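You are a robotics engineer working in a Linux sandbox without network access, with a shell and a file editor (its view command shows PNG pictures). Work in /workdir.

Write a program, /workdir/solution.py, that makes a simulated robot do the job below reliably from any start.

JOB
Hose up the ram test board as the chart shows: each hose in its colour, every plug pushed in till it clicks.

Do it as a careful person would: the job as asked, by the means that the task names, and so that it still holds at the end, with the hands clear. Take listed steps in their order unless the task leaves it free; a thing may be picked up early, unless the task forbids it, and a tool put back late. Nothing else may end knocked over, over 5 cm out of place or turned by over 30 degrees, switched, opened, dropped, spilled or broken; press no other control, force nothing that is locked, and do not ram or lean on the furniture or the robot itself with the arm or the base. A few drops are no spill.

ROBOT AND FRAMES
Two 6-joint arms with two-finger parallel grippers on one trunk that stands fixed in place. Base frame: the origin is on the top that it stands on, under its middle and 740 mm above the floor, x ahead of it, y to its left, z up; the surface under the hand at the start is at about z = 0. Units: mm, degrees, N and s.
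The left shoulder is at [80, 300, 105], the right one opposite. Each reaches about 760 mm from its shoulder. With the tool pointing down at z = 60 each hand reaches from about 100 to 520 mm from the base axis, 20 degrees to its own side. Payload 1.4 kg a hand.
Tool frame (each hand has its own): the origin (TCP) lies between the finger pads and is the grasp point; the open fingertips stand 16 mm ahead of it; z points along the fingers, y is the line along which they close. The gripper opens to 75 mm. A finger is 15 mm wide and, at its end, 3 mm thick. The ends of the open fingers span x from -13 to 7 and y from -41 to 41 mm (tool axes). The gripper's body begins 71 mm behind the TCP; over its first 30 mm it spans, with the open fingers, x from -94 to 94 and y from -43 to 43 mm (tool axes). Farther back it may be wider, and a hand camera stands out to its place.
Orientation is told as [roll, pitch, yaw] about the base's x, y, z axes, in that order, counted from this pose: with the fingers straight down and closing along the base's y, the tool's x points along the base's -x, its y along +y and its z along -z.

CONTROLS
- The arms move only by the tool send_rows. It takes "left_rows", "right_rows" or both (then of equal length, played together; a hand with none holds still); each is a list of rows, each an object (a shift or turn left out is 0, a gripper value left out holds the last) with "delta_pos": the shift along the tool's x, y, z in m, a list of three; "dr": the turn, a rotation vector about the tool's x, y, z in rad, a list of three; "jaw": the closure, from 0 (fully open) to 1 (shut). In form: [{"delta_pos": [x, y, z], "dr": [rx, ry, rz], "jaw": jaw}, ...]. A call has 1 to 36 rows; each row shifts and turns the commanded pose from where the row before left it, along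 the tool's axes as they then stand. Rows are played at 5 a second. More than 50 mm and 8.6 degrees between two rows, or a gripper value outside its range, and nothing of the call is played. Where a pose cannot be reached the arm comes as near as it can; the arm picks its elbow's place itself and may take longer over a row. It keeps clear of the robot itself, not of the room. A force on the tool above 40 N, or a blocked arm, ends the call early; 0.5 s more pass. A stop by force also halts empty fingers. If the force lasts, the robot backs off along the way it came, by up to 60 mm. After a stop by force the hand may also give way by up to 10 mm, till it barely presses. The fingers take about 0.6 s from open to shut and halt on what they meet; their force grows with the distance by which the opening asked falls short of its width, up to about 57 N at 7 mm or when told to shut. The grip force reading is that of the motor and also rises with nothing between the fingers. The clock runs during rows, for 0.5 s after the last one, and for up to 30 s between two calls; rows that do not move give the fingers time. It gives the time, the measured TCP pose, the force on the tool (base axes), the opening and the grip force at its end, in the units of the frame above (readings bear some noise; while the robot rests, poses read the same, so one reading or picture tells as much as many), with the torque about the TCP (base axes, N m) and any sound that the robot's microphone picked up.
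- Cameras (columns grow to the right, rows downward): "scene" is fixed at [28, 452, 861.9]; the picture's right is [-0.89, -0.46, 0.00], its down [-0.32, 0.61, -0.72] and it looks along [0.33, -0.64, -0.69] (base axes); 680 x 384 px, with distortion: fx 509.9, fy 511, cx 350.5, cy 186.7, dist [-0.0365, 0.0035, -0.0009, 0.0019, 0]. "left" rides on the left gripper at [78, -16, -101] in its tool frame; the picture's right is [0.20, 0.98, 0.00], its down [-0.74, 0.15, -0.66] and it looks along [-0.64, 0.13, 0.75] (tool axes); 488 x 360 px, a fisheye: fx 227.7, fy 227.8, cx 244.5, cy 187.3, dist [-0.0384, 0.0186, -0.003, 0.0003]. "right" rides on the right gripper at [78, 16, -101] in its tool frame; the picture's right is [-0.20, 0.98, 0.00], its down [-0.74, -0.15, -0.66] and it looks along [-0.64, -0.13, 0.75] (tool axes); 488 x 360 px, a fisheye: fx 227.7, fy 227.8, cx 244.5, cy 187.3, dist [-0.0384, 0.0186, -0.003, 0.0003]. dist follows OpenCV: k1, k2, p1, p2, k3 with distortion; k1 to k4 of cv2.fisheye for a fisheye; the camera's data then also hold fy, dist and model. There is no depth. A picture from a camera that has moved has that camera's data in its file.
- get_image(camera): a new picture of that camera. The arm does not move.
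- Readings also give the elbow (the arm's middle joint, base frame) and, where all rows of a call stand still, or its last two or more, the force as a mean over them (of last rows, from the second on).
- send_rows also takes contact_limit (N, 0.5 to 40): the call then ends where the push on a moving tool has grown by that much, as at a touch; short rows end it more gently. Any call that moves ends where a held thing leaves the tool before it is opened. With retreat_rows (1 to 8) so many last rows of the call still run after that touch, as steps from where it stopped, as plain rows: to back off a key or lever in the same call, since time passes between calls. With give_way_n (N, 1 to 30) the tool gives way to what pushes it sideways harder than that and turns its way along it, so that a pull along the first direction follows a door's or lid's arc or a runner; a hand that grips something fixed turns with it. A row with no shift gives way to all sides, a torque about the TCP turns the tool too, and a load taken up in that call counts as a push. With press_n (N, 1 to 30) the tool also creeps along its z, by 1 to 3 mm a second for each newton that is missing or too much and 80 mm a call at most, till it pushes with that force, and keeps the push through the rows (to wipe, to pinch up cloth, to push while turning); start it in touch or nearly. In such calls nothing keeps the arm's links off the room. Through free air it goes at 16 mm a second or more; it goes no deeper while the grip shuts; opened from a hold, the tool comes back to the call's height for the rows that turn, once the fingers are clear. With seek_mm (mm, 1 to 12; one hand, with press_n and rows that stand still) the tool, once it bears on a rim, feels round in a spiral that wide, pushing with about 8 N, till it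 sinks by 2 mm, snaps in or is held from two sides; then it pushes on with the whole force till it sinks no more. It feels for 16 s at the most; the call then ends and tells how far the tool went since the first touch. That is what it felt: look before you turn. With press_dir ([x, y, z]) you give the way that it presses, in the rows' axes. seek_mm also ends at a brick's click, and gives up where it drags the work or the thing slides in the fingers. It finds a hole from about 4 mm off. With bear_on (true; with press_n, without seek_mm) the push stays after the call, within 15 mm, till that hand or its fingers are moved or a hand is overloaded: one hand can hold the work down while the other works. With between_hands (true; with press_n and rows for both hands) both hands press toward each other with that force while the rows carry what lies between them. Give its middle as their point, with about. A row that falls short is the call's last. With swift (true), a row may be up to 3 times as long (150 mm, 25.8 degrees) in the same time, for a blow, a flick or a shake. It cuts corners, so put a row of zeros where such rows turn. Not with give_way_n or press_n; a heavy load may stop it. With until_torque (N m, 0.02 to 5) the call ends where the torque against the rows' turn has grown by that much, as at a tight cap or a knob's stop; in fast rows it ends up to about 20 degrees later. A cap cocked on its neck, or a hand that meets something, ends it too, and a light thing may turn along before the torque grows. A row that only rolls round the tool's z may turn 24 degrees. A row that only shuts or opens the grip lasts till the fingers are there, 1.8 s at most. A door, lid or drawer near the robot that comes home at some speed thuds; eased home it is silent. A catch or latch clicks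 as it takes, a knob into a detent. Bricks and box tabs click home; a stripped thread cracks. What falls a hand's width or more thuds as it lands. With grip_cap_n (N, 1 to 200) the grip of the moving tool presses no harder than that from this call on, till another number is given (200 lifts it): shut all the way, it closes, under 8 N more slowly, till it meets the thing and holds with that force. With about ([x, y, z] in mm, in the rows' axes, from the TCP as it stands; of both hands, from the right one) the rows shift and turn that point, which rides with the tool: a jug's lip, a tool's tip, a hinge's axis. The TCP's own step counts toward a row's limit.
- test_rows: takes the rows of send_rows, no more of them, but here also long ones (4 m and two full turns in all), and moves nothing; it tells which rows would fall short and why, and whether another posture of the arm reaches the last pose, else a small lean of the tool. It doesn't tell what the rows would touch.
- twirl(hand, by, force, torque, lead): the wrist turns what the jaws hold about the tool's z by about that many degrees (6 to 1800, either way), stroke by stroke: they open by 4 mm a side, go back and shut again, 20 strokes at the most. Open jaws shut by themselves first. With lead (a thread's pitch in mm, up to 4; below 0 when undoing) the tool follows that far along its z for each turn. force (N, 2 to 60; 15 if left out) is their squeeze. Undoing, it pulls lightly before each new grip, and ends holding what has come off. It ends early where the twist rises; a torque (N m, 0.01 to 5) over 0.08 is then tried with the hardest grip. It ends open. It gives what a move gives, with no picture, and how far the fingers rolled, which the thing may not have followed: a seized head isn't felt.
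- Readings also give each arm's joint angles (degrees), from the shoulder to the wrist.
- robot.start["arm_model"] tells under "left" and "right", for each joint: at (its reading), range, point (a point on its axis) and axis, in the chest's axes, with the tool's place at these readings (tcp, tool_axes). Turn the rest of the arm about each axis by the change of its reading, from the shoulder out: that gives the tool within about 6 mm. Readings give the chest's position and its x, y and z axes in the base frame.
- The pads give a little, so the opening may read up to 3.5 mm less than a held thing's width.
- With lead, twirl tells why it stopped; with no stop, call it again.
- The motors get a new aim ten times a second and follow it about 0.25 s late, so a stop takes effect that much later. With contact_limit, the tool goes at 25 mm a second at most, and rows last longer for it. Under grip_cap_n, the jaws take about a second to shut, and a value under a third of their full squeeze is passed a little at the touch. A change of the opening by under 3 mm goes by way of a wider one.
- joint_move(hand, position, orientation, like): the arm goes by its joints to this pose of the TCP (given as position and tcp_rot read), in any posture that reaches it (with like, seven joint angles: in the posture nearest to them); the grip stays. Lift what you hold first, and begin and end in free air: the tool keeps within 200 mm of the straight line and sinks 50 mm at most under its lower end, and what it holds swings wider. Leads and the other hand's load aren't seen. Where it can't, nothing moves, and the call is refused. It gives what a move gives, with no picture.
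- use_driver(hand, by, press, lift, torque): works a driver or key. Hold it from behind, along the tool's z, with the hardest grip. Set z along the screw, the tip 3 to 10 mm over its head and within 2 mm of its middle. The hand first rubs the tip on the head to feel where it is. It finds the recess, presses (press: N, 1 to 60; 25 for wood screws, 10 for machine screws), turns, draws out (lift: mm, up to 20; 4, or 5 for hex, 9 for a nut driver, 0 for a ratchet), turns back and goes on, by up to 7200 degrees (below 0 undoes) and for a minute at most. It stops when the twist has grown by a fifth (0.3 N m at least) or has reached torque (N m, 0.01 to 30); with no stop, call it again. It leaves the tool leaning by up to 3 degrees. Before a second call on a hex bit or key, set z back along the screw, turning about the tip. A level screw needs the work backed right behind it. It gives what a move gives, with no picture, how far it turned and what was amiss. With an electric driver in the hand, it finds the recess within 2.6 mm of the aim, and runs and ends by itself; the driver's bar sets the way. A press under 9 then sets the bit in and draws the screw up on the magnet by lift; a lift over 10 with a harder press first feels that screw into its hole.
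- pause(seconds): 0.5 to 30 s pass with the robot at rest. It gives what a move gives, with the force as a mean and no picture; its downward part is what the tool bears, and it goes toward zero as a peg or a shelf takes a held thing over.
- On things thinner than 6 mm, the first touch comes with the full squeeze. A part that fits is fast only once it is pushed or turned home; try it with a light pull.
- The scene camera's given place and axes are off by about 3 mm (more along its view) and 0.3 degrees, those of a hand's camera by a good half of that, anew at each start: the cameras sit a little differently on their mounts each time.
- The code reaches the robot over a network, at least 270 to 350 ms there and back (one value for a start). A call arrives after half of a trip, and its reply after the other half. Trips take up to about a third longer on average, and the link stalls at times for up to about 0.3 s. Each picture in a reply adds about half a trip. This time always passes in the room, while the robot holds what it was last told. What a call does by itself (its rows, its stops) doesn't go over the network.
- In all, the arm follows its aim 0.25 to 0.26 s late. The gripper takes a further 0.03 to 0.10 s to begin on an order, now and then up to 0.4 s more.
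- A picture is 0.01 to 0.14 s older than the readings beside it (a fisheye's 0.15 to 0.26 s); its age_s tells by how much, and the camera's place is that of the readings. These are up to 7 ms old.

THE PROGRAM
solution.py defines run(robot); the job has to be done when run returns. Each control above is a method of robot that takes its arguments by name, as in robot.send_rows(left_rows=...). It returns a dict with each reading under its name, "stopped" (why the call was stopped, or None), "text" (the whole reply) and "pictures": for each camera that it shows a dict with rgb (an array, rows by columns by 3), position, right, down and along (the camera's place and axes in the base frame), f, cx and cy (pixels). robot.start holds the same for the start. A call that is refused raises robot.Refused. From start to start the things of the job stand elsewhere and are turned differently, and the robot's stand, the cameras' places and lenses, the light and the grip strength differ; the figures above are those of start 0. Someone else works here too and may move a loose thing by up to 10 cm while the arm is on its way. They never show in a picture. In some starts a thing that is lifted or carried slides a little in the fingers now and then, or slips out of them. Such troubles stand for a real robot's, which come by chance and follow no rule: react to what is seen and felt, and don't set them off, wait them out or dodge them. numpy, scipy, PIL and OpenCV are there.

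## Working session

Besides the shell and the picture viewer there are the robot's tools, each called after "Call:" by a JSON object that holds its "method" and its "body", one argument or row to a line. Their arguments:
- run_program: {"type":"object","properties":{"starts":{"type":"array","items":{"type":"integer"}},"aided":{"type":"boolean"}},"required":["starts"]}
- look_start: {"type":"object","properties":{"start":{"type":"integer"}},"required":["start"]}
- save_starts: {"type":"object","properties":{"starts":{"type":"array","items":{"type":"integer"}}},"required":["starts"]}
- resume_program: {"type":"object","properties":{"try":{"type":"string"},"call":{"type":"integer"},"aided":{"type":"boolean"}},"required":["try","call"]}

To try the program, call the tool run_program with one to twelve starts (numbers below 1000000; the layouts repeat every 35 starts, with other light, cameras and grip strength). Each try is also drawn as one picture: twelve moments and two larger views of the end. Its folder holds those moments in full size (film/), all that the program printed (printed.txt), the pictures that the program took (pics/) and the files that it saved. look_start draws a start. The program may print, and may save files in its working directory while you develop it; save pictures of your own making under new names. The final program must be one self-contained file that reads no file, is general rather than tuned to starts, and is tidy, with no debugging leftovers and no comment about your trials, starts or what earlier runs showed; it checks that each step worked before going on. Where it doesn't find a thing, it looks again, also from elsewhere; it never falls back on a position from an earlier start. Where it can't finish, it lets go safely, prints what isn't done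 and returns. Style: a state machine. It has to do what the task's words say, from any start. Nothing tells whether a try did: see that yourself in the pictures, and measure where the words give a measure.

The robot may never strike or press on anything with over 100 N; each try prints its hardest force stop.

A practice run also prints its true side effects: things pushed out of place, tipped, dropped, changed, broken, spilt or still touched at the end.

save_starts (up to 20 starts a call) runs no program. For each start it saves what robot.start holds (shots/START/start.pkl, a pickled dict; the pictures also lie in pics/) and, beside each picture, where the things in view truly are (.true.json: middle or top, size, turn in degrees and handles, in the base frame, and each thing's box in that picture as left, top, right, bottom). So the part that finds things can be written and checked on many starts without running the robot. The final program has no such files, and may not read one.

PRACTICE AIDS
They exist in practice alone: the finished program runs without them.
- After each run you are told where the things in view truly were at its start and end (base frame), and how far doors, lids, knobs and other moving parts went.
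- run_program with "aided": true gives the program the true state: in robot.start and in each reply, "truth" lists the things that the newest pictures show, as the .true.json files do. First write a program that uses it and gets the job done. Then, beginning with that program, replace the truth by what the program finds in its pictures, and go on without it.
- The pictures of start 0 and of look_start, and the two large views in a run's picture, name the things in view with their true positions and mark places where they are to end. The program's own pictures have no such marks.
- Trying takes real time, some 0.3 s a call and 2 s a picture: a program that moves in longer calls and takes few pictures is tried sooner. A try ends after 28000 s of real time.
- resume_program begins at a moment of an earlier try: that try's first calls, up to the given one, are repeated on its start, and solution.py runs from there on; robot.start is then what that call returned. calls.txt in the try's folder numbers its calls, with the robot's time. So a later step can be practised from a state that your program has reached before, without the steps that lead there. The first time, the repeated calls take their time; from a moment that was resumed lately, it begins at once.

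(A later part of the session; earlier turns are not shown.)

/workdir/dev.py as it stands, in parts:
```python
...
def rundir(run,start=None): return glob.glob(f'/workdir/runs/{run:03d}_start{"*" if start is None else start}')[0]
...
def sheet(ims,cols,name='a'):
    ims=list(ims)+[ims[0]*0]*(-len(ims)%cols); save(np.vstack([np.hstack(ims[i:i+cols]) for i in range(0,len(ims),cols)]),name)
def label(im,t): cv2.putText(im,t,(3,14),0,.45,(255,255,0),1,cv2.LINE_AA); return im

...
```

```bash
cd /workdir && grep -h END runs/025_*/log.txt | tr '\n' ';'; echo; grep -E -B5 "closure" runs/025_start308/log.txt runs/025_start349/log.txt runs/025_start323/log.txt | grep -E "found|approach|closure|exact" | sed 's/runs.025_start//;s/.log.txt//' | cut -c1-170 | head -48; sed -n 106,109p runs/025_start308/log.txt | cut -c1-520; grep -E "PLAN|SETBACK|PORT B1" runs/025_start322/log.txt | cut -c1-200 | sed -n 4,24p
```

```text
[665 2118] END left 1 real 3318 cpu 215;[393 1350] END left 0 real 2603 cpu 79;[389 1364] END left 0 real 2532 cpu 69;[353 1235] END left 0 real 2444 cpu 76;[339 1164] END left 0 real 2357 cpu 55;[445 1530] END left 3 real 3078 cpu 88;[365 1239] END left 0 real 2330 cpu 56;[716 2502] END left 1 real 5628 cpu 135;[405 1453] END left 0 real 2965 cpu 88;[702 2507] END left 0 real 5468 cpu 128;[533 1894] END left 0 real 3411 cpu 148;[508 1794] END left 0 real 3393 cpu 95;
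308-[304 1036]   found [365.4 121.2  99. ] off [-5.9  1.5  2.8] hd -62 tilt 3 scores [0.97, 0.83] truth blue  [-0.4  2.8  4. ] tilt 5 yaw 47.0
308-[304 1036]   approach cost 2.5 clear 9 bulge 11 slant 61 tight 0.17
308-[306 1041]   exact [ 0. -0. -0.] 0.2 [0.97, 0.83, 0.92, 0.92]
308:[312 1056]   closure 0.0 truth in tool [(array([ 3., 34.,  7.]), 'blue')]
308-[323 1108]   found [315.4  50.   70.5] off [ 33.6 -13.3   7.4] hd 80 tilt 6 scores [0.9, 0.96] truth blue  [0.6 0.  2.5] tilt 5 yaw 109.0
308-[323 1108]   approach cost 1.2 clear 3 bulge 8 slant 55 tight 0.00
308-[325 1112]   exact [ 2.8  2.4 -1.6] 3.1 [0.9, 0.64, 0.59, 0.59]
308:[331 1129]   closure 0.0 truth in tool [(array([-7., 25.,  4.]), 'blue')]
308-[340 1165]   found [220.9  29.5  93.1] off [ 15.2 -17.1  -1.3] hd 59 tilt 5 scores [0.9, 0.89] truth blue  [0.1 0.5 1.9] tilt 5 yaw 56.0
308-[340 1165]   approach cost 2.0 clear 7 bulge 8 slant 61 tight 0.00
308-[342 1171]   exact [0.4 0.  0.8] 1.4 [0.85, 0.87, 0.83, 0.83]
308:[348 1187]   closure 0.0 truth in tool [(array([-25.,  10.,  32.]), 'blue')]
308-[358 1228]   found [287.4  47.5  82.7] off [ 25.7 -12.5  -0.2] hd 72 tilt 4 scores [0.91, 0.86] truth blue  [-1.4 -1.5  3.3] tilt 5 yaw 84.0
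308-[358 1228]   approach cost 1.5 clear 3 bulge 8 slant 55 tight 0.00
308-[360 1237]   exact [ 1.2  3.3 -1.5] 2.2 [0.72, 0.71, 0.56, 0.56]
308:[366 1253]   closure 0.0 truth in tool [(array([-13.,  10.,  13.]), 'blue')]
308-[376 1295]   found [297.   65.4  98.7] off [28.3 -5.3 -0.9] hd 86 tilt 4 scores [0.86, 0.9] truth blue  [-2.  -2.4  3.3] tilt 5 yaw 103.0
308-[376 1295]   approach cost 0.4 clear 5 bulge 8 slant 55 tight 0.00
308-[378 1300]   exact [ 0.3 -0.9  0.1] 1.7 [0.83, 0.84, 0.82, 0.82]
308:[384 1316]   closure 0.0 truth in tool [(array([-3., 28.,  5.]), 'blue')]
308-[395 1360]   found [242.3  56.5  82.3] off [28.1 -5.3 -2.7] hd 96 tilt 5 scores [0.84, 0.87] truth blue  [-0.3  0.5  0.7] tilt 5 yaw 92.0
308-[395 1360]   approach cost 2.0 clear 11 bulge 0 slant 61 tight 0.00
308-[397 1365]   exact [ 0.4 -0.  -0.7] 1.4 [0.81, 0.85, 0.75, 0.75]
308:[403 1381]   closure 0.0 truth in tool [(array([-2., 35.,  1.]), 'blue')]
308-[413 1420]   found [317.1  55.1  90.1] off [ 32.2 -13.9   2.2] hd 71 tilt 5 scores [0.88, 0.91] truth blue  [-0.1 -0.1  2.9] tilt 5 yaw 106.0
308-[413 1420]   approach cost 1.2 clear 3 bulge 7 slant 55 tight 0.00
308-[415 1426]   exact [ 0.4  1.  -0.9] 1.0 [0.86, 0.89, 0.67, 0.67]
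308:[421 1442]   closure 0.3 truth in tool [(array([-6., 25.,  7.]), 'blue')]
308-[430 1480]   found [154.9  17.3 136.6] off [ 42.7 -16.1   6.5] hd 89 tilt 4 scores [0.88, 0.91] truth blue  [-1.9 -0.3  0.4] tilt 5 yaw 113.0
308-[430 1480]   approach cost 0.9 clear 5 bulge 9 slant 55 tight 0.06
308-[432 1487]   exact [-0.1  0.6 -0.3] 0.8 [0.88, 0.9, 0.56, 0.56]
308:[438 1503]   closure 0.0 truth in tool [(array([-11.,  16.,  13.]), 'blue')]
349-[304 1059]   found [292.5  76.7 190.6] off [ 22.3 -34.8  52. ] hd -134 tilt 51 scores [0.59, 0.63] truth orang [-13.5  -6.7   7.4] tilt 58 yaw 116.0
349-[304 1059]   approach cost 4.6 clear 5 bulge 46 slant 61 tight 0.52
349-[307 1070]   exact [ 1.3 -8.6  6.9] 12.5 [0.58, 0.31, 0.68, 0.68]
349:[313 1086]   closure 0.4 truth in tool [(array([ -3., -12.,  39.]), 'oran')]
349-[331 1164]   found [293.9  77.8  86. ] off [ -5.6 -29.8  19.9] hd -173 tilt 59 scores [0.96, 0.88] truth orang [0.1 0.2 3. ] tilt 62 yaw 88.0
349-[331 1164]   approach cost 8.0 clear -3 bulge 57 slant 55 tight 0.13
349-[334 1176]   exact [-1.8 -1.2  1.5] 2.3 [0.75, 0.8, 0.75, 0.75]
349:[340 1192]   closure 0.0 truth in tool [(array([ -9., -20.,  35.]), 'oran')]
323-[147 506]   found [326.6 202.7 126.4] off [ 7.  -8.2 20.8] hd 12 tilt 43 scores [0.94, 0.96] truth blue  [-2.6  1.3  3.6] tilt 45 yaw -96.0
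323-[147 506]   approach cost 4.4 clear 7 bulge 20 slant 64 tight 0.07
323-[149 514]   exact [0.2 0.3 1.5] 1.2 [0.88, 0.96, 0.96, 0.96]
323:[154 527]   closure 0.0 truth in tool [(array([-16.,  13.,  16.]), 'blue')]
[235 788]   take right op 12.2 hd -20 slant -88 at [-4.4  0.  10.3] tipz 1.3 crowd 0.69
[237 796] STATE hand_over ('blue', 'TAIL1', 'A1') ['right'] 
[238 802]    call send_rows stopped in row 16 (right hand): the arm was blocked; the commanded pose is now the measure {}
[238 802]    CUT right [ -5. -32.  83.  91. 114. -10.] tcp [ 195. -387.  324.] slack -3; crowd 1.63 hose 0.80 cramp 1.63 path [[16.0, -42.0, 96.0, 76.0, 146.0, -17.0], [13.0, -41.0, 94.0, 73.0, 143.0, -16.0], [5.0, -38.0, 86.0, 63.0, 133.0, -16.0], [-3.0, -34.0, 77.0, 53.0, 124.0, -16.0], [-6.0, -33.0, 74.0, 50.0, 121.0, -16.0]] other [-43.6 -35.4 122.   49.3  89.5  -0.8] F [-0.7, 0.1, -4.4]
[161 538] PLAN ['TAIL2', 'TAIL1', 'NOSE1', 'OUT'] ['left TAIL2 hd -75 c 1.6', 'right NOSE1 hd 10 c 2.6', 'left A2 hd -65 c 1.4']
[247 833] PLAN ['TAIL1', 'NOSE1', 'OUT'] ['left TAIL1 hd -75 c 0.6', 'right A1 hd 10 c 2.7']
[289 971] PLAN ['TAIL1', 'NOSE1', 'OUT'] ['left TAIL1 hd -75 c 0.6', 'right A1 hd 10 c 2.7']
[351 1186] PLAN ['NOSE1', 'OUT'] ['right NOSE1 hd 10 c 3.7', 'left B1 hd -15 c 4.0']
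[387 1314] PLAN ['NOSE1', 'OUT'] ['right NOSE1 hd 10 c 3.7', 'left B1 hd -15 c 4.0']
[422 1450]   PORT B1 left hd -26 slant 58 hover [ 3.6 -4.9 15.1] lean [-2.8  3. ] op 13.3  truth [ 6.3 -1.  -0.1] z 79.0 tilt 2 | hard 1@5 soft -15@14 left [ 89.  21. 106.  18. 140.  48.] tcp [ 170. -
[432 1479]   PORT B1 left hd -26 slant 58 hover [ 6.3 -2.5  9.9] lean [-6.1  1.6] op 13.3  truth [ 6.  -1.2 -0.7] z 73.0 tilt 5 | hard 6@5 soft -10@14 left [ 90.  21. 108.  12. 144.  45.] tcp [ 173. -
[442 1514]   PORT B1 left hd -25 slant 58 hover [-2.6 -2.   8.5] lean [2.9 0.2] op 13.3  truth [ 7.6  0.1 -1.4] z 71.0 tilt 4 | hard 12@5 soft -13@36 left [ 88.  23.  99.  27. 136.  50.] tcp [ 168. -1
[450 1536]   PORT B1 left hd -25 slant 58 hover [ 1.4 -1.1  9.2] lean [-1.2  0.8] op 13.3  truth [ 7.9  0.3 -0.2] z 73.0 tilt 1 | hard 9@5 soft -9@36 left [ 90.  22. 103.  21. 140.  48.] tcp [ 168. -1
[459 1568]   PORT B1 left hd -25 slant 58 hover [ 9.2 -1.2  8.8] lean [-8.   1.1] op 13.3  truth [ 5.6 -1.6  0.4] z 73.0 tilt 6 | hard 7@5 soft -9@14 left [ 91.  22. 109.   8. 146.  43.] tcp [ 174. -1
[469 1607]   PORT B1 left hd -25 slant 58 hover [-6.1  0.8  7.1] lean [6.5 0. ] op 13.3  truth [ 7.2  0.6 -2. ] z 69.0 tilt 8 | hard 14@5 soft -14@36 left [ 88.  23.  96.  31. 134.  51.] tcp [ 165. -1
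[475 1630]   SETBACK plug_second the plug does not go into B1 line [1795, 1745] ['push_in']
[492 1685] PLAN ['NOSE1', 'OUT'] ['right NOSE1 hd 10 c 3.7', 'left B1 hd -10 c 4.0']
[498 1713] PLAN ['NOSE1', 'OUT'] ['right NOSE1 hd 10 c 3.7', 'left B1 hd -10 c 4.0']
[537 1845]   PORT B1 left hd -25 slant 58 hover [ 2.6 -0.7 11.2] lean [-1.3  0.9] op 14.8  truth [ 3.5 -0.6  1.8] z 77.0 tilt 5 | hard 9@5 soft -12@36 left [ 89.  22. 102.  21. 140.  48.] tcp [ 171. -
[547 1874]   PORT B1 left hd -25 slant 58 hover [ 6.5 -1.6  9.5] lean [-5.7  0.8] op 14.8  truth [ 2.2 -1.4  2.6] z 76.0 tilt 10 | hard 9@5 soft -9@14 left [ 90.  22. 106.  13. 144.  45.] tcp [ 173. -
[557 1908]   PORT B1 left hd -25 slant 58 hover [-1.9  0.7  8. ] lean [ 3.5 -0.3] op 14.7  truth [ 2.8 -1.   1. ] z 73.0 tilt 2 | hard 14@5 soft -11@36 left [ 89.  23.  98.  28. 136.  50.] tcp [ 167. 
[565 1931]   PORT B1 left hd -25 slant 58 hover [ 0.7 -1.   8.7] lean [-0.8  0.2] op 14.7  truth [4.  0.5 1.4] z 74.0 tilt 5 | hard 12@5 soft -9@36 left [ 89.  22. 102.  22. 140.  48.] tcp [ 169. -145
[576 1968]   PORT B1 left hd -25 slant 58 hover [ 8.  -1.4  8.5] lean [-7.6  0.7] op 14.5  truth [ 2.2 -1.1  1.6] z 74.0 tilt 10 | hard 9@5 soft -9@14 left [ 91.  22. 108.   9. 145.  43.] tcp [ 174. -
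[586 2007]   PORT B1 left hd -24 slant 58 hover [-6.8  0.9  7.7] lean [ 6.4 -0.4] op 13.3  truth [ 6.2 -0.2  1.5] z 73.0 tilt 4 | soft -13@36 left [ 88.  24.  95.  32. 134.  51.] tcp [ 164. -144.   79
[592 2030]   SETBACK plug_second the plug does not go into B1 line [1795, 1745] ['push_in']
```

```bash
cd /workdir && cat > q79.py <<'E'
from dev import *
import re
def by_call(start):
    d=rundir(25,start); fs=sorted(glob.glob(d+'/pics/*.png'),key=lambda f:int(os.path.basename(f).split('_')[0]))[3:]
    return dict(zip([int(l.split()[0]) for l in open(d+'/calls.txt') if 'get_image' in l],fs))
def at(start,n):
    B=by_call(start); k=max(k for k in B if k<=n); return label(cv2.resize(cv2.imread(B[k])[...,::-1],None,fx=.85,fy=.85,interpolation=cv2.INTER_AREA),f'{start} {k}')
if __name__=='__main__':
    cl=lambda s:[int(re.match(r'\[(\d+)',l).group(1)) for l in open(rundir(25,s)+'/log.txt') if 'closure' in l]
    c=cl(308); ims=[at(308,227),at(308,c[0]-6),at(308,c[0]),at(308,c[3]),at(308,c[6]),at(349,cl(349)[0]),at(349,cl(349)[1]),at(323,cl(323)[0]),at(343,360),at(343,416),at(343,480),at(107,247)]
    sheet(ims,4,'a')
E
python3 q79.py
```

```text
(no output)
```

View /workdir/view/a.png

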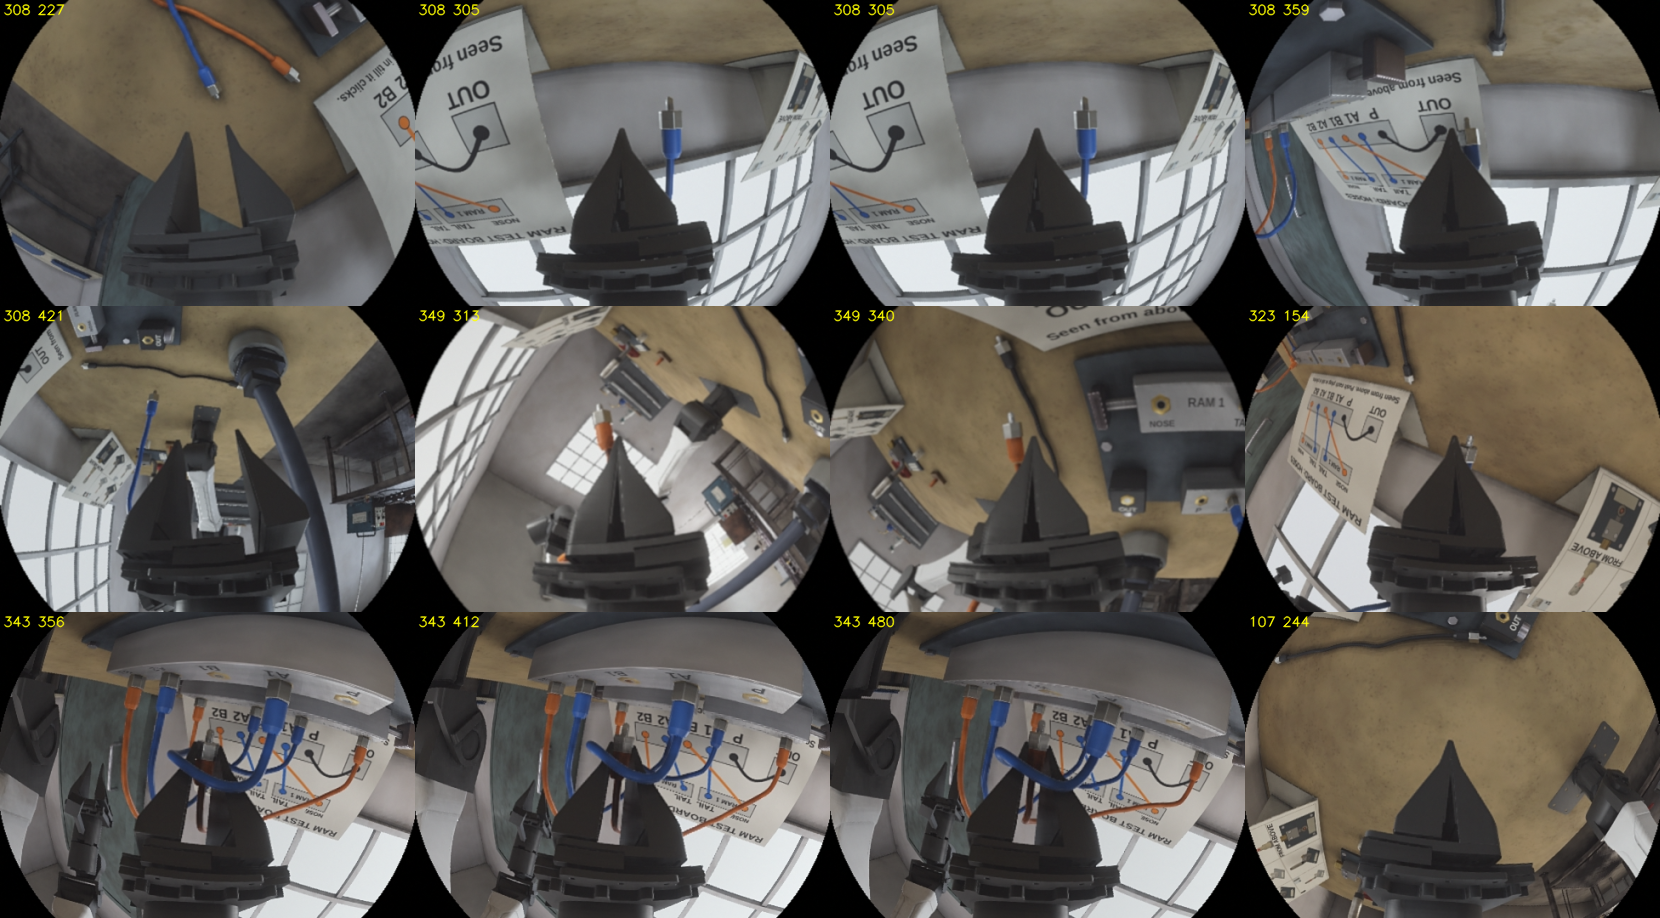

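```bash
cd /workdir && ls && wc -l lib/*.py && cmp solution.py final_a.py && echo same && cat lib/70_job.py
```

```text
calib.pkl
dev.py
ed.py
exp
final_a.py
held.pkl
hv.py
hw.py
k0.py
k1.py
k2.py
k3.py
lib
mk.sh
mk_all.sh
mock.py
mock_extra.py
mont.py
obs13.pkl
p21.py
p22.py
p23.py
pics
ports0.py
q.py
q10.py
q11.py
q12.py
q13.py
q14.py
q15.py
q16.py
q17.py
q18.py
q19.py
q2.py
q20.py
q21.py
q22.py
q23.py
q24.py
q25.py
q26.py
q27.py
q28.py
q3.py
q30.py
q31.py
q32.py
q33.py
q34.py
q35.py
q36.py
q37.py
q38.py
q39.py
q4.py
q40.py
q41.py
q42.py
q43.py
q44.py
q45.py
q46.py
q47.py
q48.py
q5.py
q50.py
q51.py
q52.py
q53.py
q54.py
q55.py
q56.py
q57.py
q58.py
q59.py
q6.py
q60.py
q61.py
q62.py
q63.py
q64.py
q65.py
q66.py
q67.py
q68.py
q69.py
q7.py
q70.py
q71.py
q72.py
q73.py
q74.py
q75.py
q76.py
q77.py
q78.py
q79.py
q8.py
q9.py
runs
shots
snap.py
solution.py
src
st.py
st2.py
start0
t1.py
t2.py
t3.py
t4.py
t5.py
t6.py
t7.py
t8.py
t9.py
takes.pkl
takes2.pkl
topview.py
unused.py
view
  233 lib/10_geometry.py
  144 lib/20_survey.py
  204 lib/30_room.py
  209 lib/35_plugs.py
  392 lib/40_rig.py
   77 lib/60_plan.py
  636 lib/70_job.py
    4 lib/90_main.py
 1899 total
same


# ---------------------------------------------------------------- the job

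# Tries at a port: how far ahead to set the plug's tip, its pitch, how wide to feel round and for how many rows.
TRIES = [(1, 0, 9, 36), (5, -5, 9, 36), (-4, 4, 9, 36), (1, 0, 14, 72), (8, -7, 12, 72), (-7, 7, 12, 72)]
PITCHES = [9, -8, 17]
DIRECTIONS = sphere(300)
PATIENCE, TIME_ALLOWED = 50, 3600

# How a hose was seen to hang: its far plug's pose in the held plug's frame, and a cost for taking it at each heading.
Hung = namedtuple('Hung', 'plug costs')


def sharpness(cameras, points):
    """For level things at these points, how many pixels of each camera go to a millimetre at the least."""
    d = cameras[..., None, :3, 3] - points
    return 228 * d[..., 2] / dot(d, d)


class Job:
    """A state machine: each state is a method that returns the next one, or raises a Setback."""

    def __init__(self, robot):
        self.rig = Rig(robot)
        self.arms, self.survey, self.room = self.rig.arms, self.rig.survey, self.rig.room
        self.uncalibrated, self.hoses, self.bare = list(SIDE), list(HOSES), set()
        self.checked = self.caught = False
        self.seats = self.missing = None
        self.cells = self.unseen = self.chosen = self.hung = None
        self.leads, self.retakes, self.setbacks = [], 0, 0

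    def run(self):
        state, patience = self.decide, PATIENCE
        while patience and state and self.rig.state['t'] < TIME_ALLOWED:
            try:
                state = state()
            except (Setback, self.rig.robot.Refused) as trouble:
                print(f'{state.__name__}: {trouble}')
                state, patience, self.setbacks = self.decide, patience - 1, self.setbacks + 1
                if self.setbacks % 6 == 0:  # new grips may help where new tries do not
                    for arm in self.arms.values():
                        arm.sure = False
        self.finish()

    @property
    def colour(self):
        return self.hoses[0][0]

    def holders(self):
        return [hand for hand, arm in self.arms.items() if arm.grip is not None]

    def decide(self):
        """Chooses the next state from where the two plugs of the hose in work are."""
        held, anchor = self.holders(), self.room.anchor
        self.rig.dangling = held[0] if len(held) == 1 and not anchor else None
        self.rig.drift = self.hung = self.room.reached_for = None
        if self.cells is None:
            return self.find_board
        if self.uncalibrated:
            return self.calibrate
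        if not held and ('pop' in self.rig.sounds or not self.hoses and not self.checked):
            return self.check
        if not self.hoses:
            return None
        if anchor and held and self.holds_well(held[0]):
            return self.plug_second
        if anchor:
            return self.retake if self.retakes and not held else self.unplug
        if not self.seats:
            return self.plan
        if not held:
            return self.search
        if len(held) == 1:
            return self.lift_clear if self.caught else self.hand_over
        return self.plug_first if all(map(self.holds_well, held)) else self.let_go

    # ------------------------------------------------ getting to know the board and the arms

    def find_board(self):
        rig = self.rig
        for hand in SIDE:
            rig.rest(hand)
        for hand, y in (('left', -30), ('right', -200), ('left', -120), ('right', -60), ('right', -290), ('left', 90)):
            rig.rest(OTHER[hand])
            area = level_grid([340, y, PORT_HEIGHT], 120, 140, 20).reshape(-1, 3)
            tools, cameras = rig.viewpoints(hand, [340, y, PORT_HEIGHT], 260, 400)
            cover = rig.shows(hand, cameras, area) * np.clip(5 * sharpness(cameras, area) - 1.4, 0, 1)
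            if rig.view(hand, tools, -20 * cover.mean(1), reach=300).ports:
                self.room.board_found()
                x, y = self.survey.board()[:2, 3]
                self.cells = self.room.resting(level_grid([(x + 230) / 2, y, 0], (x + 370) / 2, 420, 28).reshape(-1, 3))
                self.unseen = self.likely()
                self.uncalibrated = [hand, OTHER[hand]]
                return self.decide
        raise Setback('the board is not in sight')

    def calibrate(self):
        """Looks at the ports from many postures, to learn where an arm truly is."""
        rig, hand, seen, counted = self.rig, self.uncalibrated[0], [], 0
        rig.rest(OTHER[hand])
        while counted < 8 and len(seen) < 14:
            ports = apply(self.survey.board(), PORT_POINTS)
            tools, cameras = rig.viewpoints(hand, ports, 170, 330)
            shown = (rig.shows(hand, cameras, ports) & (sharpness(cameras, ports) > 0.5)).sum(1)
            novelty = np.min([norm(inverse(hand, tools) - q) for q in seen] + [np.full(len(tools), 100)], 0)
            picture = rig.view(hand, tools, -np.minimum(shown, 8) - novelty / 15, 60 if counted < 2 else 16, shake=0.7)
            seen.append(picture.q)
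            counted += picture.ports > 0
            self.arms[hand].doubt = [25, 15, 8, 4, 0][min(counted, 4)]
        if counted < 4:
            raise Setback(f'the {hand} camera does not find the ports')
        self.uncalibrated.remove(hand)
        return self.decide

    def plan(self):
        """Settles which hose is next and how it goes in; a colour that was not found waits for its next turn."""
        colours = {self.colour} if self.holders() else {hose[0] for hose in self.hoses}
        self.hoses, self.seats = make_plan(self.rig, self.hoses, colours - {self.missing} or colours)
        return self.decide

    def seat(self, hand):
        """The next seat that is meant for this hand."""
        return next(seat for seat in self.seats if seat.hand == hand)

    def suiting(self, hand):
        """For each slant of grip, by how much it is worse than the best."""
        costs = self.seat(hand).costs.min(0)
        return costs - costs.min()

    def seatings(self, hand):
        """For each heading, the steps by which this hand would bring its plug home, and their cost."""
        seat, grips = self.seat(hand), self.arms[hand].grip[None]
        costs = seat_costs(self.rig, hand, seat.port, grips, 1.0) + seat.leading
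        return seat_steps(self.room, seat.port, grips)[:, 0], costs[:, 0]

    def holds_well(self, hand):
        """Whether a hand's grip suits its port; with each setback, less is asked of it."""
        arm, bearable = self.arms[hand], self.seat(hand).costs.min() + 4 + self.setbacks
        return arm.sure and 48 < slant_of(arm.grip) < 70 and self.seatings(hand)[1].min() < bearable

    # ------------------------------------------------ finding and picking up a plug

    def likely(self):
        """How likely a loose plug that can be taken is in each cell of the table."""
        y = apply(inv(self.survey.board()), self.cells)[:, 1]
        clear = reduce(np.minimum, [norm((self.cells - FOOT[hand])[:, :2]) - 70 for hand in SIDE],
                       self.room.to_chart(self.cells) - 20) > 0
        return clear * np.where(np.abs(y) > 150, 1, 0.25) * np.interp(self.cells[:, 0], [0, 100, 380, 600], [0.3, 1, 1, 0.3])

    def look_around(self):
        """Takes the picture that shows most of what is unseen, and notes the plugs in it."""
        rig, options = self.rig, []
        for hand in SIDE:
            tools, cameras = rig.viewpoints(hand, self.cells[self.unseen > 0.3 * self.unseen.max()], 220, 380)
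            cover = rig.shows(hand, cameras, self.cells) & (sharpness(cameras, self.cells) > 0.52)
            cost = 4 * self.arms[hand].resting - cover @ self.unseen / 4
            options.append((rig.choose({hand: tools}, cost, limit=0.5, extra=8.0)[1], hand, tools, cost))
        _, hand, tools, cost = min(options, key=lambda option: option[0])
        rig.rest(OTHER[hand])
        picture = rig.view(hand, tools, cost)
        seen = (sharpness(picture.T, self.cells) > 0.48) & ~hidden(picture, self.cells, self.room)
        self.unseen *= np.where(seen, 0.1, 0.93)
        self.note(picture)

    def note(self, picture):
        """Adds the plugs that a picture shows to the leads."""
        middle = self.cells.mean(0)
        points = self.room.resting(level_grid(middle, *(self.cells.max(0) - middle)[:2] + 30, 2.5).reshape(-1, 3))
        points = points[sharpness(picture.T, points) > 0.35]
        points = points[(self.room.to_chart(points) > 20) & (self.room.hard(points + 10 * UP) > 9)]
        on_table = self.room.hard(points * [1, 1, 0] + 17.5 * UP) > 12
        searches = [(colour, on_table, 0.55, 0) for colour in sorted({hose[0] for hose in self.hoses})]
        if self.setbacks:  # the hose may have fallen on the board, many of whose parts look like a black plug
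            searches.append((self.colour, ~on_table, 0.76 if self.colour == 'black' else 0.58, 3))
        for colour, area, least, cost in searches:
            for score, plug in find_plugs([picture], colour, points[area], toward(np.arange(0, 360, 15)), 6, level=True):
                if score > least and not hidden(picture, along(plug, np.array([[10], [30], [55]])), self.room).any():
                    self.leads.append((colour, plug, cost + 12 * max(0.85 - score, 0) + 6 * clutter(picture, plug)))

    def forget(self, place, radius):
        """Drops the leads of the colour in work that lie near a place."""
        self.leads = [lead for lead in self.leads if lead[0] != self.colour or norm(along(lead[1], BITE) - place) > radius]

    def belongs(self, plug):
        """Whether a plug can be the free one of the hose in work."""
        sleeve = along(plug, SLEEVE_MIDDLE)
        if any(norm(sleeve - along(self.room.seated(port), SLEEVE_MIDDLE)) < 20 for port in self.room.standing):
            return False
        return not self.rig.dangling or self.room.hard(sleeve) > 12 and norm(sleeve - self.held()[:3, 3]) > 75

    def grasp(self, hand, plug):
        """The best approach to a lying plug, and its cost. Where there is no room, the hose behind the plug will do."""
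        grips = [(slant, 0, min(cost, 14)) for slant, cost in zip(SLANTS, self.suiting(hand))]
        grips += [(slant, behind, cost + abs(abs(slant) - 90) / 20)
                  for slant in np.r_[54:125:8, -120:-55:8] for behind, cost in ((0, 12), (45, 18), (75, 21))]
        headings, slants, behind, cost = (a.flatten() for a in np.broadcast_arrays(HEADINGS[:, None], *np.transpose(grips)))
        depth, upright = (9.5, 18.0) if plug[2, 2] < 0.35 else (7.0, 0.0)
        steps = approaches(backed(plug, -behind[:, None]), headings, slants, depth, upright)
        cost += 8 * np.abs(steps[:, 2, 2, 1]) + 20 * np.maximum(steps[:, 2, 2, 2] + 0.3, 0)
        sunk = max((self.room.resting(along(plug, BITE)) - along(plug, BITE))[2], 0)
        raised = shifted(steps, np.outer([0, 0, 3], UP) + sunk * UP)
        best, cost = self.rig.choose({hand: raised}, cost, limit=0.8, opening=30.0, alone=True)
        return None if best is None else shifted(steps[best], -2 * (behind[best] > 0) * UP), cost

    def search(self):
        """Looks over the table till a plug of the wanted colour shows that a hand can take."""
        options = [(cost + self.grasp(hand, plug)[1], hand, plug) for colour, plug, cost in self.leads
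                   if colour == self.colour for hand in SIDE]
        cost, *self.chosen = min(options, key=lambda option: option[0], default=[np.inf])
        left_to_see = self.unseen.sum() / self.likely().sum()
        if cost < np.interp(left_to_see, [0.1, 0.15, 0.6], [99, 9, 4.5]):
            return self.pick
        if left_to_see < 0.1:
            self.leads, self.unseen, self.missing, self.seats = [], self.likely(), self.colour, None
            raise Setback(f'no {self.colour} plug is to be seen within reach')
        self.look_around()
        return self.search

    def inspect(self, hand, guess, radius):
        """The pose of a plug within that radius of the guess, from the first two views that agree on it, and those views."""
        rig, pictures, centre = self.rig, [], along(guess, SLEEVE_MIDDLE)
        mine, other = self.arms[hand].shape(), self.arms[OTHER[hand]].shape()
        balls = np.vstack([other.centres, mine.centres[-2:]]), np.r_[other.radii, mine.radii[-2:]]
        good, fair, weight = (0.7, 0.58, 12) if self.colour == 'black' else (0.6, 0.5, 5)
        steps = np.arange(-radius, radius + 1, 2.6 + radius / 100)
        points = centre + np.stack(np.meshgrid(steps, steps, steps[np.abs(steps) < 90]), -1).reshape(-1, 3)
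        points = points[(points[:, 2] > 0) & (norm(points - centre) < radius)]
        wanted = np.vstack([along(guess, np.array([[-15], [85]] * 5)), centre + 0.55 * radius * sphere(14)])
        hose, found = along(guess, np.array([[110], [140]])), []
        for _ in range(4):
            tools, cameras = rig.viewpoints(hand, centre, 160, 185 + 0.6 * radius, 8000)
            eyes = cameras[:, :3, 3]
            d = unit(eyes - centre)
            backdrop = centre - d * (centre[2] / np.maximum(d[:, 2:], 0.2))
            cost = 12 * np.maximum(np.abs(d @ guess[:3, 2]) - 0.5, 0) + 12 * np.maximum(0.45 - d[:, 2], 0)
            cost += weight * np.clip(1 - self.room.leeway(backdrop, eyes, balls) / (10 + 0.5 * radius), 0, 1)
            cost += 8 * (self.room.leeway(centre + 0 * eyes, eyes, balls, 12) < 1)
            cost += 1.2 * (~rig.shows(hand, cameras, wanted)).sum(1)
            cost += 2.0 * (guess[2, 2] > 0.35) * (~rig.shows(hand, cameras, hose, fingers=True)).sum(1)
            cost += sum(25 * np.maximum(d @ unit(p.T[:3, 3] - centre) - 0.72, 0) for p in pictures) / max(len(pictures), 1)
            picture = rig.view(hand, tools, cost, shake=0.7)
            side = unit(picture.T[:3, 3] - centre)
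            for pair in ([p, picture] for p in pictures if unit(p.T[:3, 3] - centre) @ side < 0.94):
                found += [(score - norm(along(plug, SLEEVE_MIDDLE) - centre) / radius / 5, score, plug, pair) for score, plug
< truncated lines 380-497 >
...[turns] - heading(leaning(plugs))))
        detour = rig.detour(holder, tools)
        cost = (cost + self.twist_cost(holder, plugs, heading(others[:, :3, 2])) + detour + 2 * (detour > 0.01)
                + 3 * (self.room.hard(tips * [1, 1, 0] + 60 * UP) < 55) + snags[some] / 30
                + np.maximum(22 - slack(inverse(other, others)), 0) / 4 + ((norm(tips - FOOT[other]) - 300) / 120) ** 2
                + np.maximum(15 - slack(inverse(holder, tools)), 0) / 4 + np.maximum(140 - tools[:, 0, 3], 0) / 30
                + self.setbacks * spread(0, 0.3, count))
        best, _ = rig.choose({holder: np.stack([tools, tools], 1), other: np.stack([backed(others, HOVER), others], 1)},
                             cost, limit=0.8, extra=12.0, opening=45.0, reaching=True)
        if best is None:
            raise Setback('there is no place where the hands can meet')
        return {holder: inverse(holder, tools[best]), other: inverse(other, others[best])}

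    def approach(self, hand, plug, costs, opening):
        """The best approach to a plug that hangs or stands, given a cost for each heading and slant, and its cost."""
        steps = approaches(plug, HEADINGS[:, None], SLANTS, 7.0).reshape(-1, 3, 4, 4)
        costs = costs.ravel() + self.rig.detour(hand, steps[:, 0]) / 2
        if self.rig.dangling:
            costs += self.twist_cost(self.rig.dangling, self.held(), heading(steps[:, 2, :3, 2]))
        best, cost = self.rig.choose({hand: steps}, costs, limit=0.85, opening=opening, reaching=True)
        return None if best is None else steps[best], cost

    def hand_over(self):
        """One hand lets the hose hang, and the other one takes its far plug. If that hangs badly, it is shown anew."""
        rig, holder, known = self.rig, self.rig.dangling, self.hung
        taker = OTHER[holder]
        slant = self.suiting(taker).argmin()
        goal = self.meeting(holder, grip_at(SLANTS[slant]), 0)[holder]
        if np.abs(goal - self.arms[holder].goal()).max() > 0.1:
            rig.rest(taker)
            rig.travel({holder: goal})
            rig.pause(7)
        held = self.held()
        usual = hanging(held)[0]
        self.caught = bool(self.room.links)
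        plug, pictures = self.inspect(taker, *((held @ known.plug, 50) if known else (pose(np.eye(3), usual), 150)))
        self.caught = False
        hose = trace(pictures, self.colour, plug)
        costs = bulge(taker, plug, np.vstack([hose, np.linspace(hose[-1], along(held, 90), 10)]))
        rig.drift = (plug[:3, 3] - usual) @ about(2, heading(leaning(held)))
        self.hung = Hung(inv(held) @ plug, costs[:, slant])
        steps, cost = self.approach(taker, plug, costs + self.suiting(taker), 45.0)
        if cost > 7 and not known:
            return self.hand_over
        if cost > 14:
            raise Setback('the hanging plug cannot be reached')
        self.take(taker, plug, pictures, steps, 40.0)
        return self.decide

    def lift_clear(self):
        """Lifts the hose high over the board, as a far plug that is not found may have caught in a hose that is in."""
        holder, self.caught = self.rig.dangling, False
        self.rig.rest(OTHER[holder])
        self.hoist(holder, self.survey.board()[:3, 3] + 240 * UP)
        return self.decide

    def let_go(self):
        """A hand whose grip does not suit its port lets its plug hang from the other hand."""
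        hand = min(SIDE, key=self.holds_well)
        arm = self.arms[hand]
        self.rig.travel(self.meeting(OTHER[hand], arm.grip, 45))
        self.seats, self.setbacks = None, self.setbacks + 1
        arm.jaws(45)
        arm.move(backed(arm.tool(), HOVER), pace=0.5)
        return self.decide

    # ------------------------------------------------ plugging in

    def clicks(self, arm, plug, aim, radius, rows):
        """One try at the port under the tip of this plug's pose; tells whether the plug clicked home."""
        def snapped():
            return 'snap' in self.rig.sounds[before:]

        before = len(self.rig.sounds)
        try:
            arm.feel(aim, radius, rows)
            felt = (arm.plug() - plug)[:3, 3]
            aim = shifted(aim, felt * [1, 1, 0])
            for force, tilt in PUSHES:
                if not snapped():
                    arm.push(aim, force, tilt)
            sunk = (arm.plug() - plug)[2, 3] < min(felt[2] - 1.8, -2)
            for pitch in PITCHES if sunk else []:  # it is in the port's mouth, so it must stand askew in the fingers
                pitched = nudged(aim, [0, pitch, 0, 0, 0, 0])
                tool = shifted(pitched, -6 * UP) @ inv(arm.grip)
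                if not snapped() and self.rig.crowding({arm.hand: inverse(arm.hand, tool)}, alone=True) < 1.1:
                    arm.move(tool, pace=0.3)
                    arm.push(pitched, *PUSHES[0])
        except Setback:
            if not snapped() and (arm.grip is None or not arm.sure):
                raise
        return snapped()

    def stands(self, arm, plug, aim, radius, rows):
        """One try with a push too light for the click; tells whether the plug sank into the port's mouth."""
        arm.feel(aim, radius, rows)
        arm.push(shifted(aim, (arm.plug() - plug)[:3, 3] * [1, 1, 0]), RESTING_FORCE, PUSHES[0][1])
        return (arm.plug() - plug)[2, 3] < -2.5

    def enters(self, arm, mouth, attempt):
        """Makes attempts at a port, each with its own aim, unless the hose holds the hand back; tells whether one worked."""
        for ahead, pitch, radius, rows in TRIES:
            plug = mouth @ pose(about(1, pitch), [ahead, 0, 0])
            aim = arm.hover(plug)
            if norm((arm.plug() - plug)[:3, 3]) > 22:
                break
            if attempt(arm, plug, aim, radius, rows):
                return True
            arm.move(shifted(arm.tool(), (PIN_LENGTH + 10) * UP), pace=0.3)
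        return False

    def push_in(self, hand, home):
        """Brings the plug down to its seat: till it clicks in a port of its own, or else loosely. Then the hand lets go."""
        arm, room, port = self.arms[hand], self.room, self.seat(hand).port
        arm.move(shifted(home, 30 * UP), pace=0.6, shake=0.5)
        self.rig.look(hand)
        loosely = port not in self.hoses[0]
        if not self.enters(arm, pose(about(2, heading(home[:3, 2])), self.survey.port(port)),
                           self.stands if loosely else self.clicks):
            for holder in self.holders():
                self.arms[holder].sure = False
            arm.barred = np.vstack([arm.barred, inverse(hand, home)])
            arm.move(shifted(home, HIGH_OVER_PORT * UP), pace=0.6)
            raise Setback(f'the plug does not go into {port}')
        if loosely:
            room.parked, self.retakes = port, 2
        else:
            self.bare.discard(port)
            if room.anchor:
                room.links.append(self.hoses.pop(0)[1:])
                self.missing, self.checked, self.retakes, self.setbacks = None, False, 0, 0
            room.anchor = None if room.anchor else port
        self.seats = self.seats[1:]
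        arm.jaws(26)
        arm.move(backed(arm.tool(), HOVER), pace=0.5)

    def stations(self, hand, grip, steps, costs, count=40000):
        """The best of these steps at a port, and joint angles at which the other hand holds the hose off this one."""
        waiter, tip = self.arms[OTHER[hand]], (steps[0, 2] @ grip)[:3, 3]
        waits = pose(facing(spread(-150, 150, count), spread(0, 85, count), spread(-90, 90, count)),
                     tip + spread([-220, -220, 80], [220, 220, 340], count))
        waits = waits[slack(inverse(waiter.hand, waits)) > 8]
        plugs, turns = waits @ waiter.grip, RANDOM.choice(np.flatnonzero(costs < costs.min() + 1.5), len(waits))
        mine = steps[turns, ::2] @ grip
        cost = (costs[turns] + 10 * tension(mine, plugs[:, None]).max(1) ** 2 - plugs[:, 2, 2]
                + hooking(mine[:, 1], plugs) + hooking(plugs, mine[:, 1]) + self.rig.detour(waiter.hand, waits)
                + self.setbacks * spread(0, 0.3, len(waits)))
        best, _ = self.rig.choose({hand: steps[turns, :3], waiter.hand: np.stack([waits] * 3, 1)}, cost, limit=1.0)
        if best is None:
            raise Setback('there is no place for both hands over the board')
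        return steps[turns[best]], inverse(waiter.hand, waits[best])

    def plug_first(self):
        """Both hands carry the hose over the board; if both plugs still sit as they were taken, one is plugged in."""
        hand = self.seats[0].hand
        (high, _, home, _), wait = self.stations(hand, self.arms[hand].grip, *self.seatings(hand))
        self.rig.travel({hand: inverse(hand, high), OTHER[hand]: wait})
        for arm in self.arms.values():
            if abs(arm.nut() - arm.first_nut) > 3.5 + self.setbacks / 2:
                arm.sure = False
                raise Setback(f'the plug has shifted in the {arm.hand} hand')
        self.push_in(hand, home)
        return self.decide

    def plug_second(self):
        hand, = self.holders()
        self.rig.rest(OTHER[hand])
        steps, costs = self.seatings(hand)
        best, cost = self.rig.choose({hand: steps[:, :3]}, costs + self.setbacks * spread(0, 0.3, len(costs)), limit=1.5)
        if cost > UNFIT:
            raise Setback('there is no way to the port')
        high, _, home, _ = steps[best]
        self.rig.travel({hand: inverse(hand, high)})
        self.push_in(hand, home)
        return self.decide

    # ------------------------------------------------ when one plug is in, and the other one cannot follow at once

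    def draw_out(self, hand, port, radius, costs):
        """Takes the plug that stands at a port; returns the tool's pose that has it drawn up along its axis."""
        self.room.reached_for = port
        plug, pictures = self.inspect(hand, pose(np.eye(3), self.room.seated(port)[:3, 3]), radius)
        steps, _ = self.approach(hand, plug, costs + bulge(hand, plug, trace(pictures, self.colour, plug)), 32.0)
        if steps is None:
            raise Setback('the plug cannot be reached')
        self.take(hand, plug, pictures, steps, 32.0)
        return shifted(steps[-1], HIGH_OVER_PORT * unit(plug[:3, 2] + UP))

    def retake(self):
        """The hand that put the first plug in takes the second one from where the other hand has stood it."""
        rig, hand = self.rig, self.seats[0].hand
        self.retakes -= 1
        rig.rest(OTHER[hand])
        high = self.draw_out(hand, self.room.parked, 35 if self.retakes else 60, self.suiting(hand))
        self.room.parked, self.retakes, before = None, 0, rig.sounds
        self.arms[hand].move(high, pace=0.2)
        rig.sounds = before
        return self.decide

    def unplug(self):
        """Draws the plug that is in out again, so that the hose can be begun anew."""
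        rig, room, grips = self.rig, self.room, grip_at(SLANTS[2:3])
        port = room.reached_for = room.anchor
        costs = {hand: seat_costs(rig, hand, port, grips)[:, 0] for hand in SIDE if hand not in self.holders()}
        hand = min(costs, key=lambda hand: costs[hand].min())
        rig.rest(hand if self.holders() else OTHER[hand])
        if self.holders():
            try:
                _, wait = self.stations(hand, grips[0], seat_steps(room, port, grips)[:, 0], costs[hand])
            except Setback:
                self.put_down(OTHER[hand])
                raise
            rig.travel({OTHER[hand]: wait})
        high = self.draw_out(hand, port, 20, SLANT_COSTS)
        room.anchor, room.parked, self.seats, before = None, None, None, rig.sounds
        self.arms[hand].move(high, pace=0.2)
        rig.sounds = before
        if self.holders() == [hand]:
            self.hoist(hand, high[:3, 3])
        return self.decide

    def put_down(self, hand):
        """Lowers a held plug as far as there is room, and lets go of it."""
        rig, arm = self.rig, self.arms[hand]
        lower = shifted(arm.tool(), -np.outer(np.arange(0, 300, 10), UP))
        clear = rig.crowding({hand: inverse(hand, lower)}, alone=True) < 0.8
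        with suppress(Setback, rig.robot.Refused):
            arm.move(lower[max(np.argmin(np.r_[clear, False]) - 1, 0)], pace=0.5)
        with suppress(Setback, rig.robot.Refused):
            arm.jaws(45)
            arm.move(backed(arm.tool(), HOVER), pace=0.5)

    # ------------------------------------------------ the end

    def check(self):
        """Looks at the board from several sides; a hose that has left one of its ports bare is to be done again."""
        rig, room, eyes = self.rig, self.room, []
        ports, (seen, seen_bare) = apply(self.survey.board(), PORT_POINTS), np.zeros((2, len(PORTS)))
        for hand in sorted([*SIDE] * 2, key=lambda hand: (self.arms[hand].resting, hand)):
            rig.rest(OTHER[hand])
            tools, cameras = rig.viewpoints(hand, ports, 200, 340)
            cost = sum(np.maximum(2 - norm(cameras[:, :3, 3] - eye) / 75, 0) for eye in eyes)
            cost -= (rig.shows(hand, cameras, ports) & (sharpness(cameras, ports) > 0.55)) @ (~room.free / (1 + seen))
            picture = rig.view(hand, tools, cost)
            shown = (sharpness(picture.T, ports) > 0.5) & ~hidden(picture, ports + 40 * UP, room)
            seen_bare += shown & [is_bare(picture, port) for port in ports]
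            seen, eyes = seen + shown, eyes + [picture.T[:3, 3]]
        views_needed = 1 if 'pop' in rig.sounds else 2
        self.bare |= {name for name, count in zip(PORTS, seen_bare) if count >= views_needed}
        rig.sounds, self.checked = '', True
        undone = [hose for hose in HOSES if hose[1:] in room.links and self.bare & set(hose[1:])]
        if room.anchor in self.bare:
            room.anchor, room.parked, self.seats, self.retakes = None, None, None, 0
        if undone and not room.anchor:
            room.links.remove(undone[0][1:])
            room.anchor = min(set(undone[0][1:]) - self.bare, default=None)
            self.hoses, self.seats, self.unseen = undone[:1] + self.hoses, None, self.likely()
            raise Setback(f'the {self.colour} hose has come out')
        return self.decide

    def finish(self):
        """Lowers and lets go of whatever is still held, takes both hands away from the work and tells what is left."""
        rig = self.rig
        for hand in self.holders():
            self.put_down(hand)
        rig.dangling = None
        for hand in [*SIDE] * 3:
            with suppress(Setback, rig.robot.Refused):
                rig.rest(hand)
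        for colour, a, b in HOSES:
            if (a, b) not in self.room.links or self.bare & {a, b}:
                print(f'Not done: the {colour} hose from {a} to {b}')
        if 'pop' in rig.sounds:
            print('Not done: a plug was heard to come out of its port')
```

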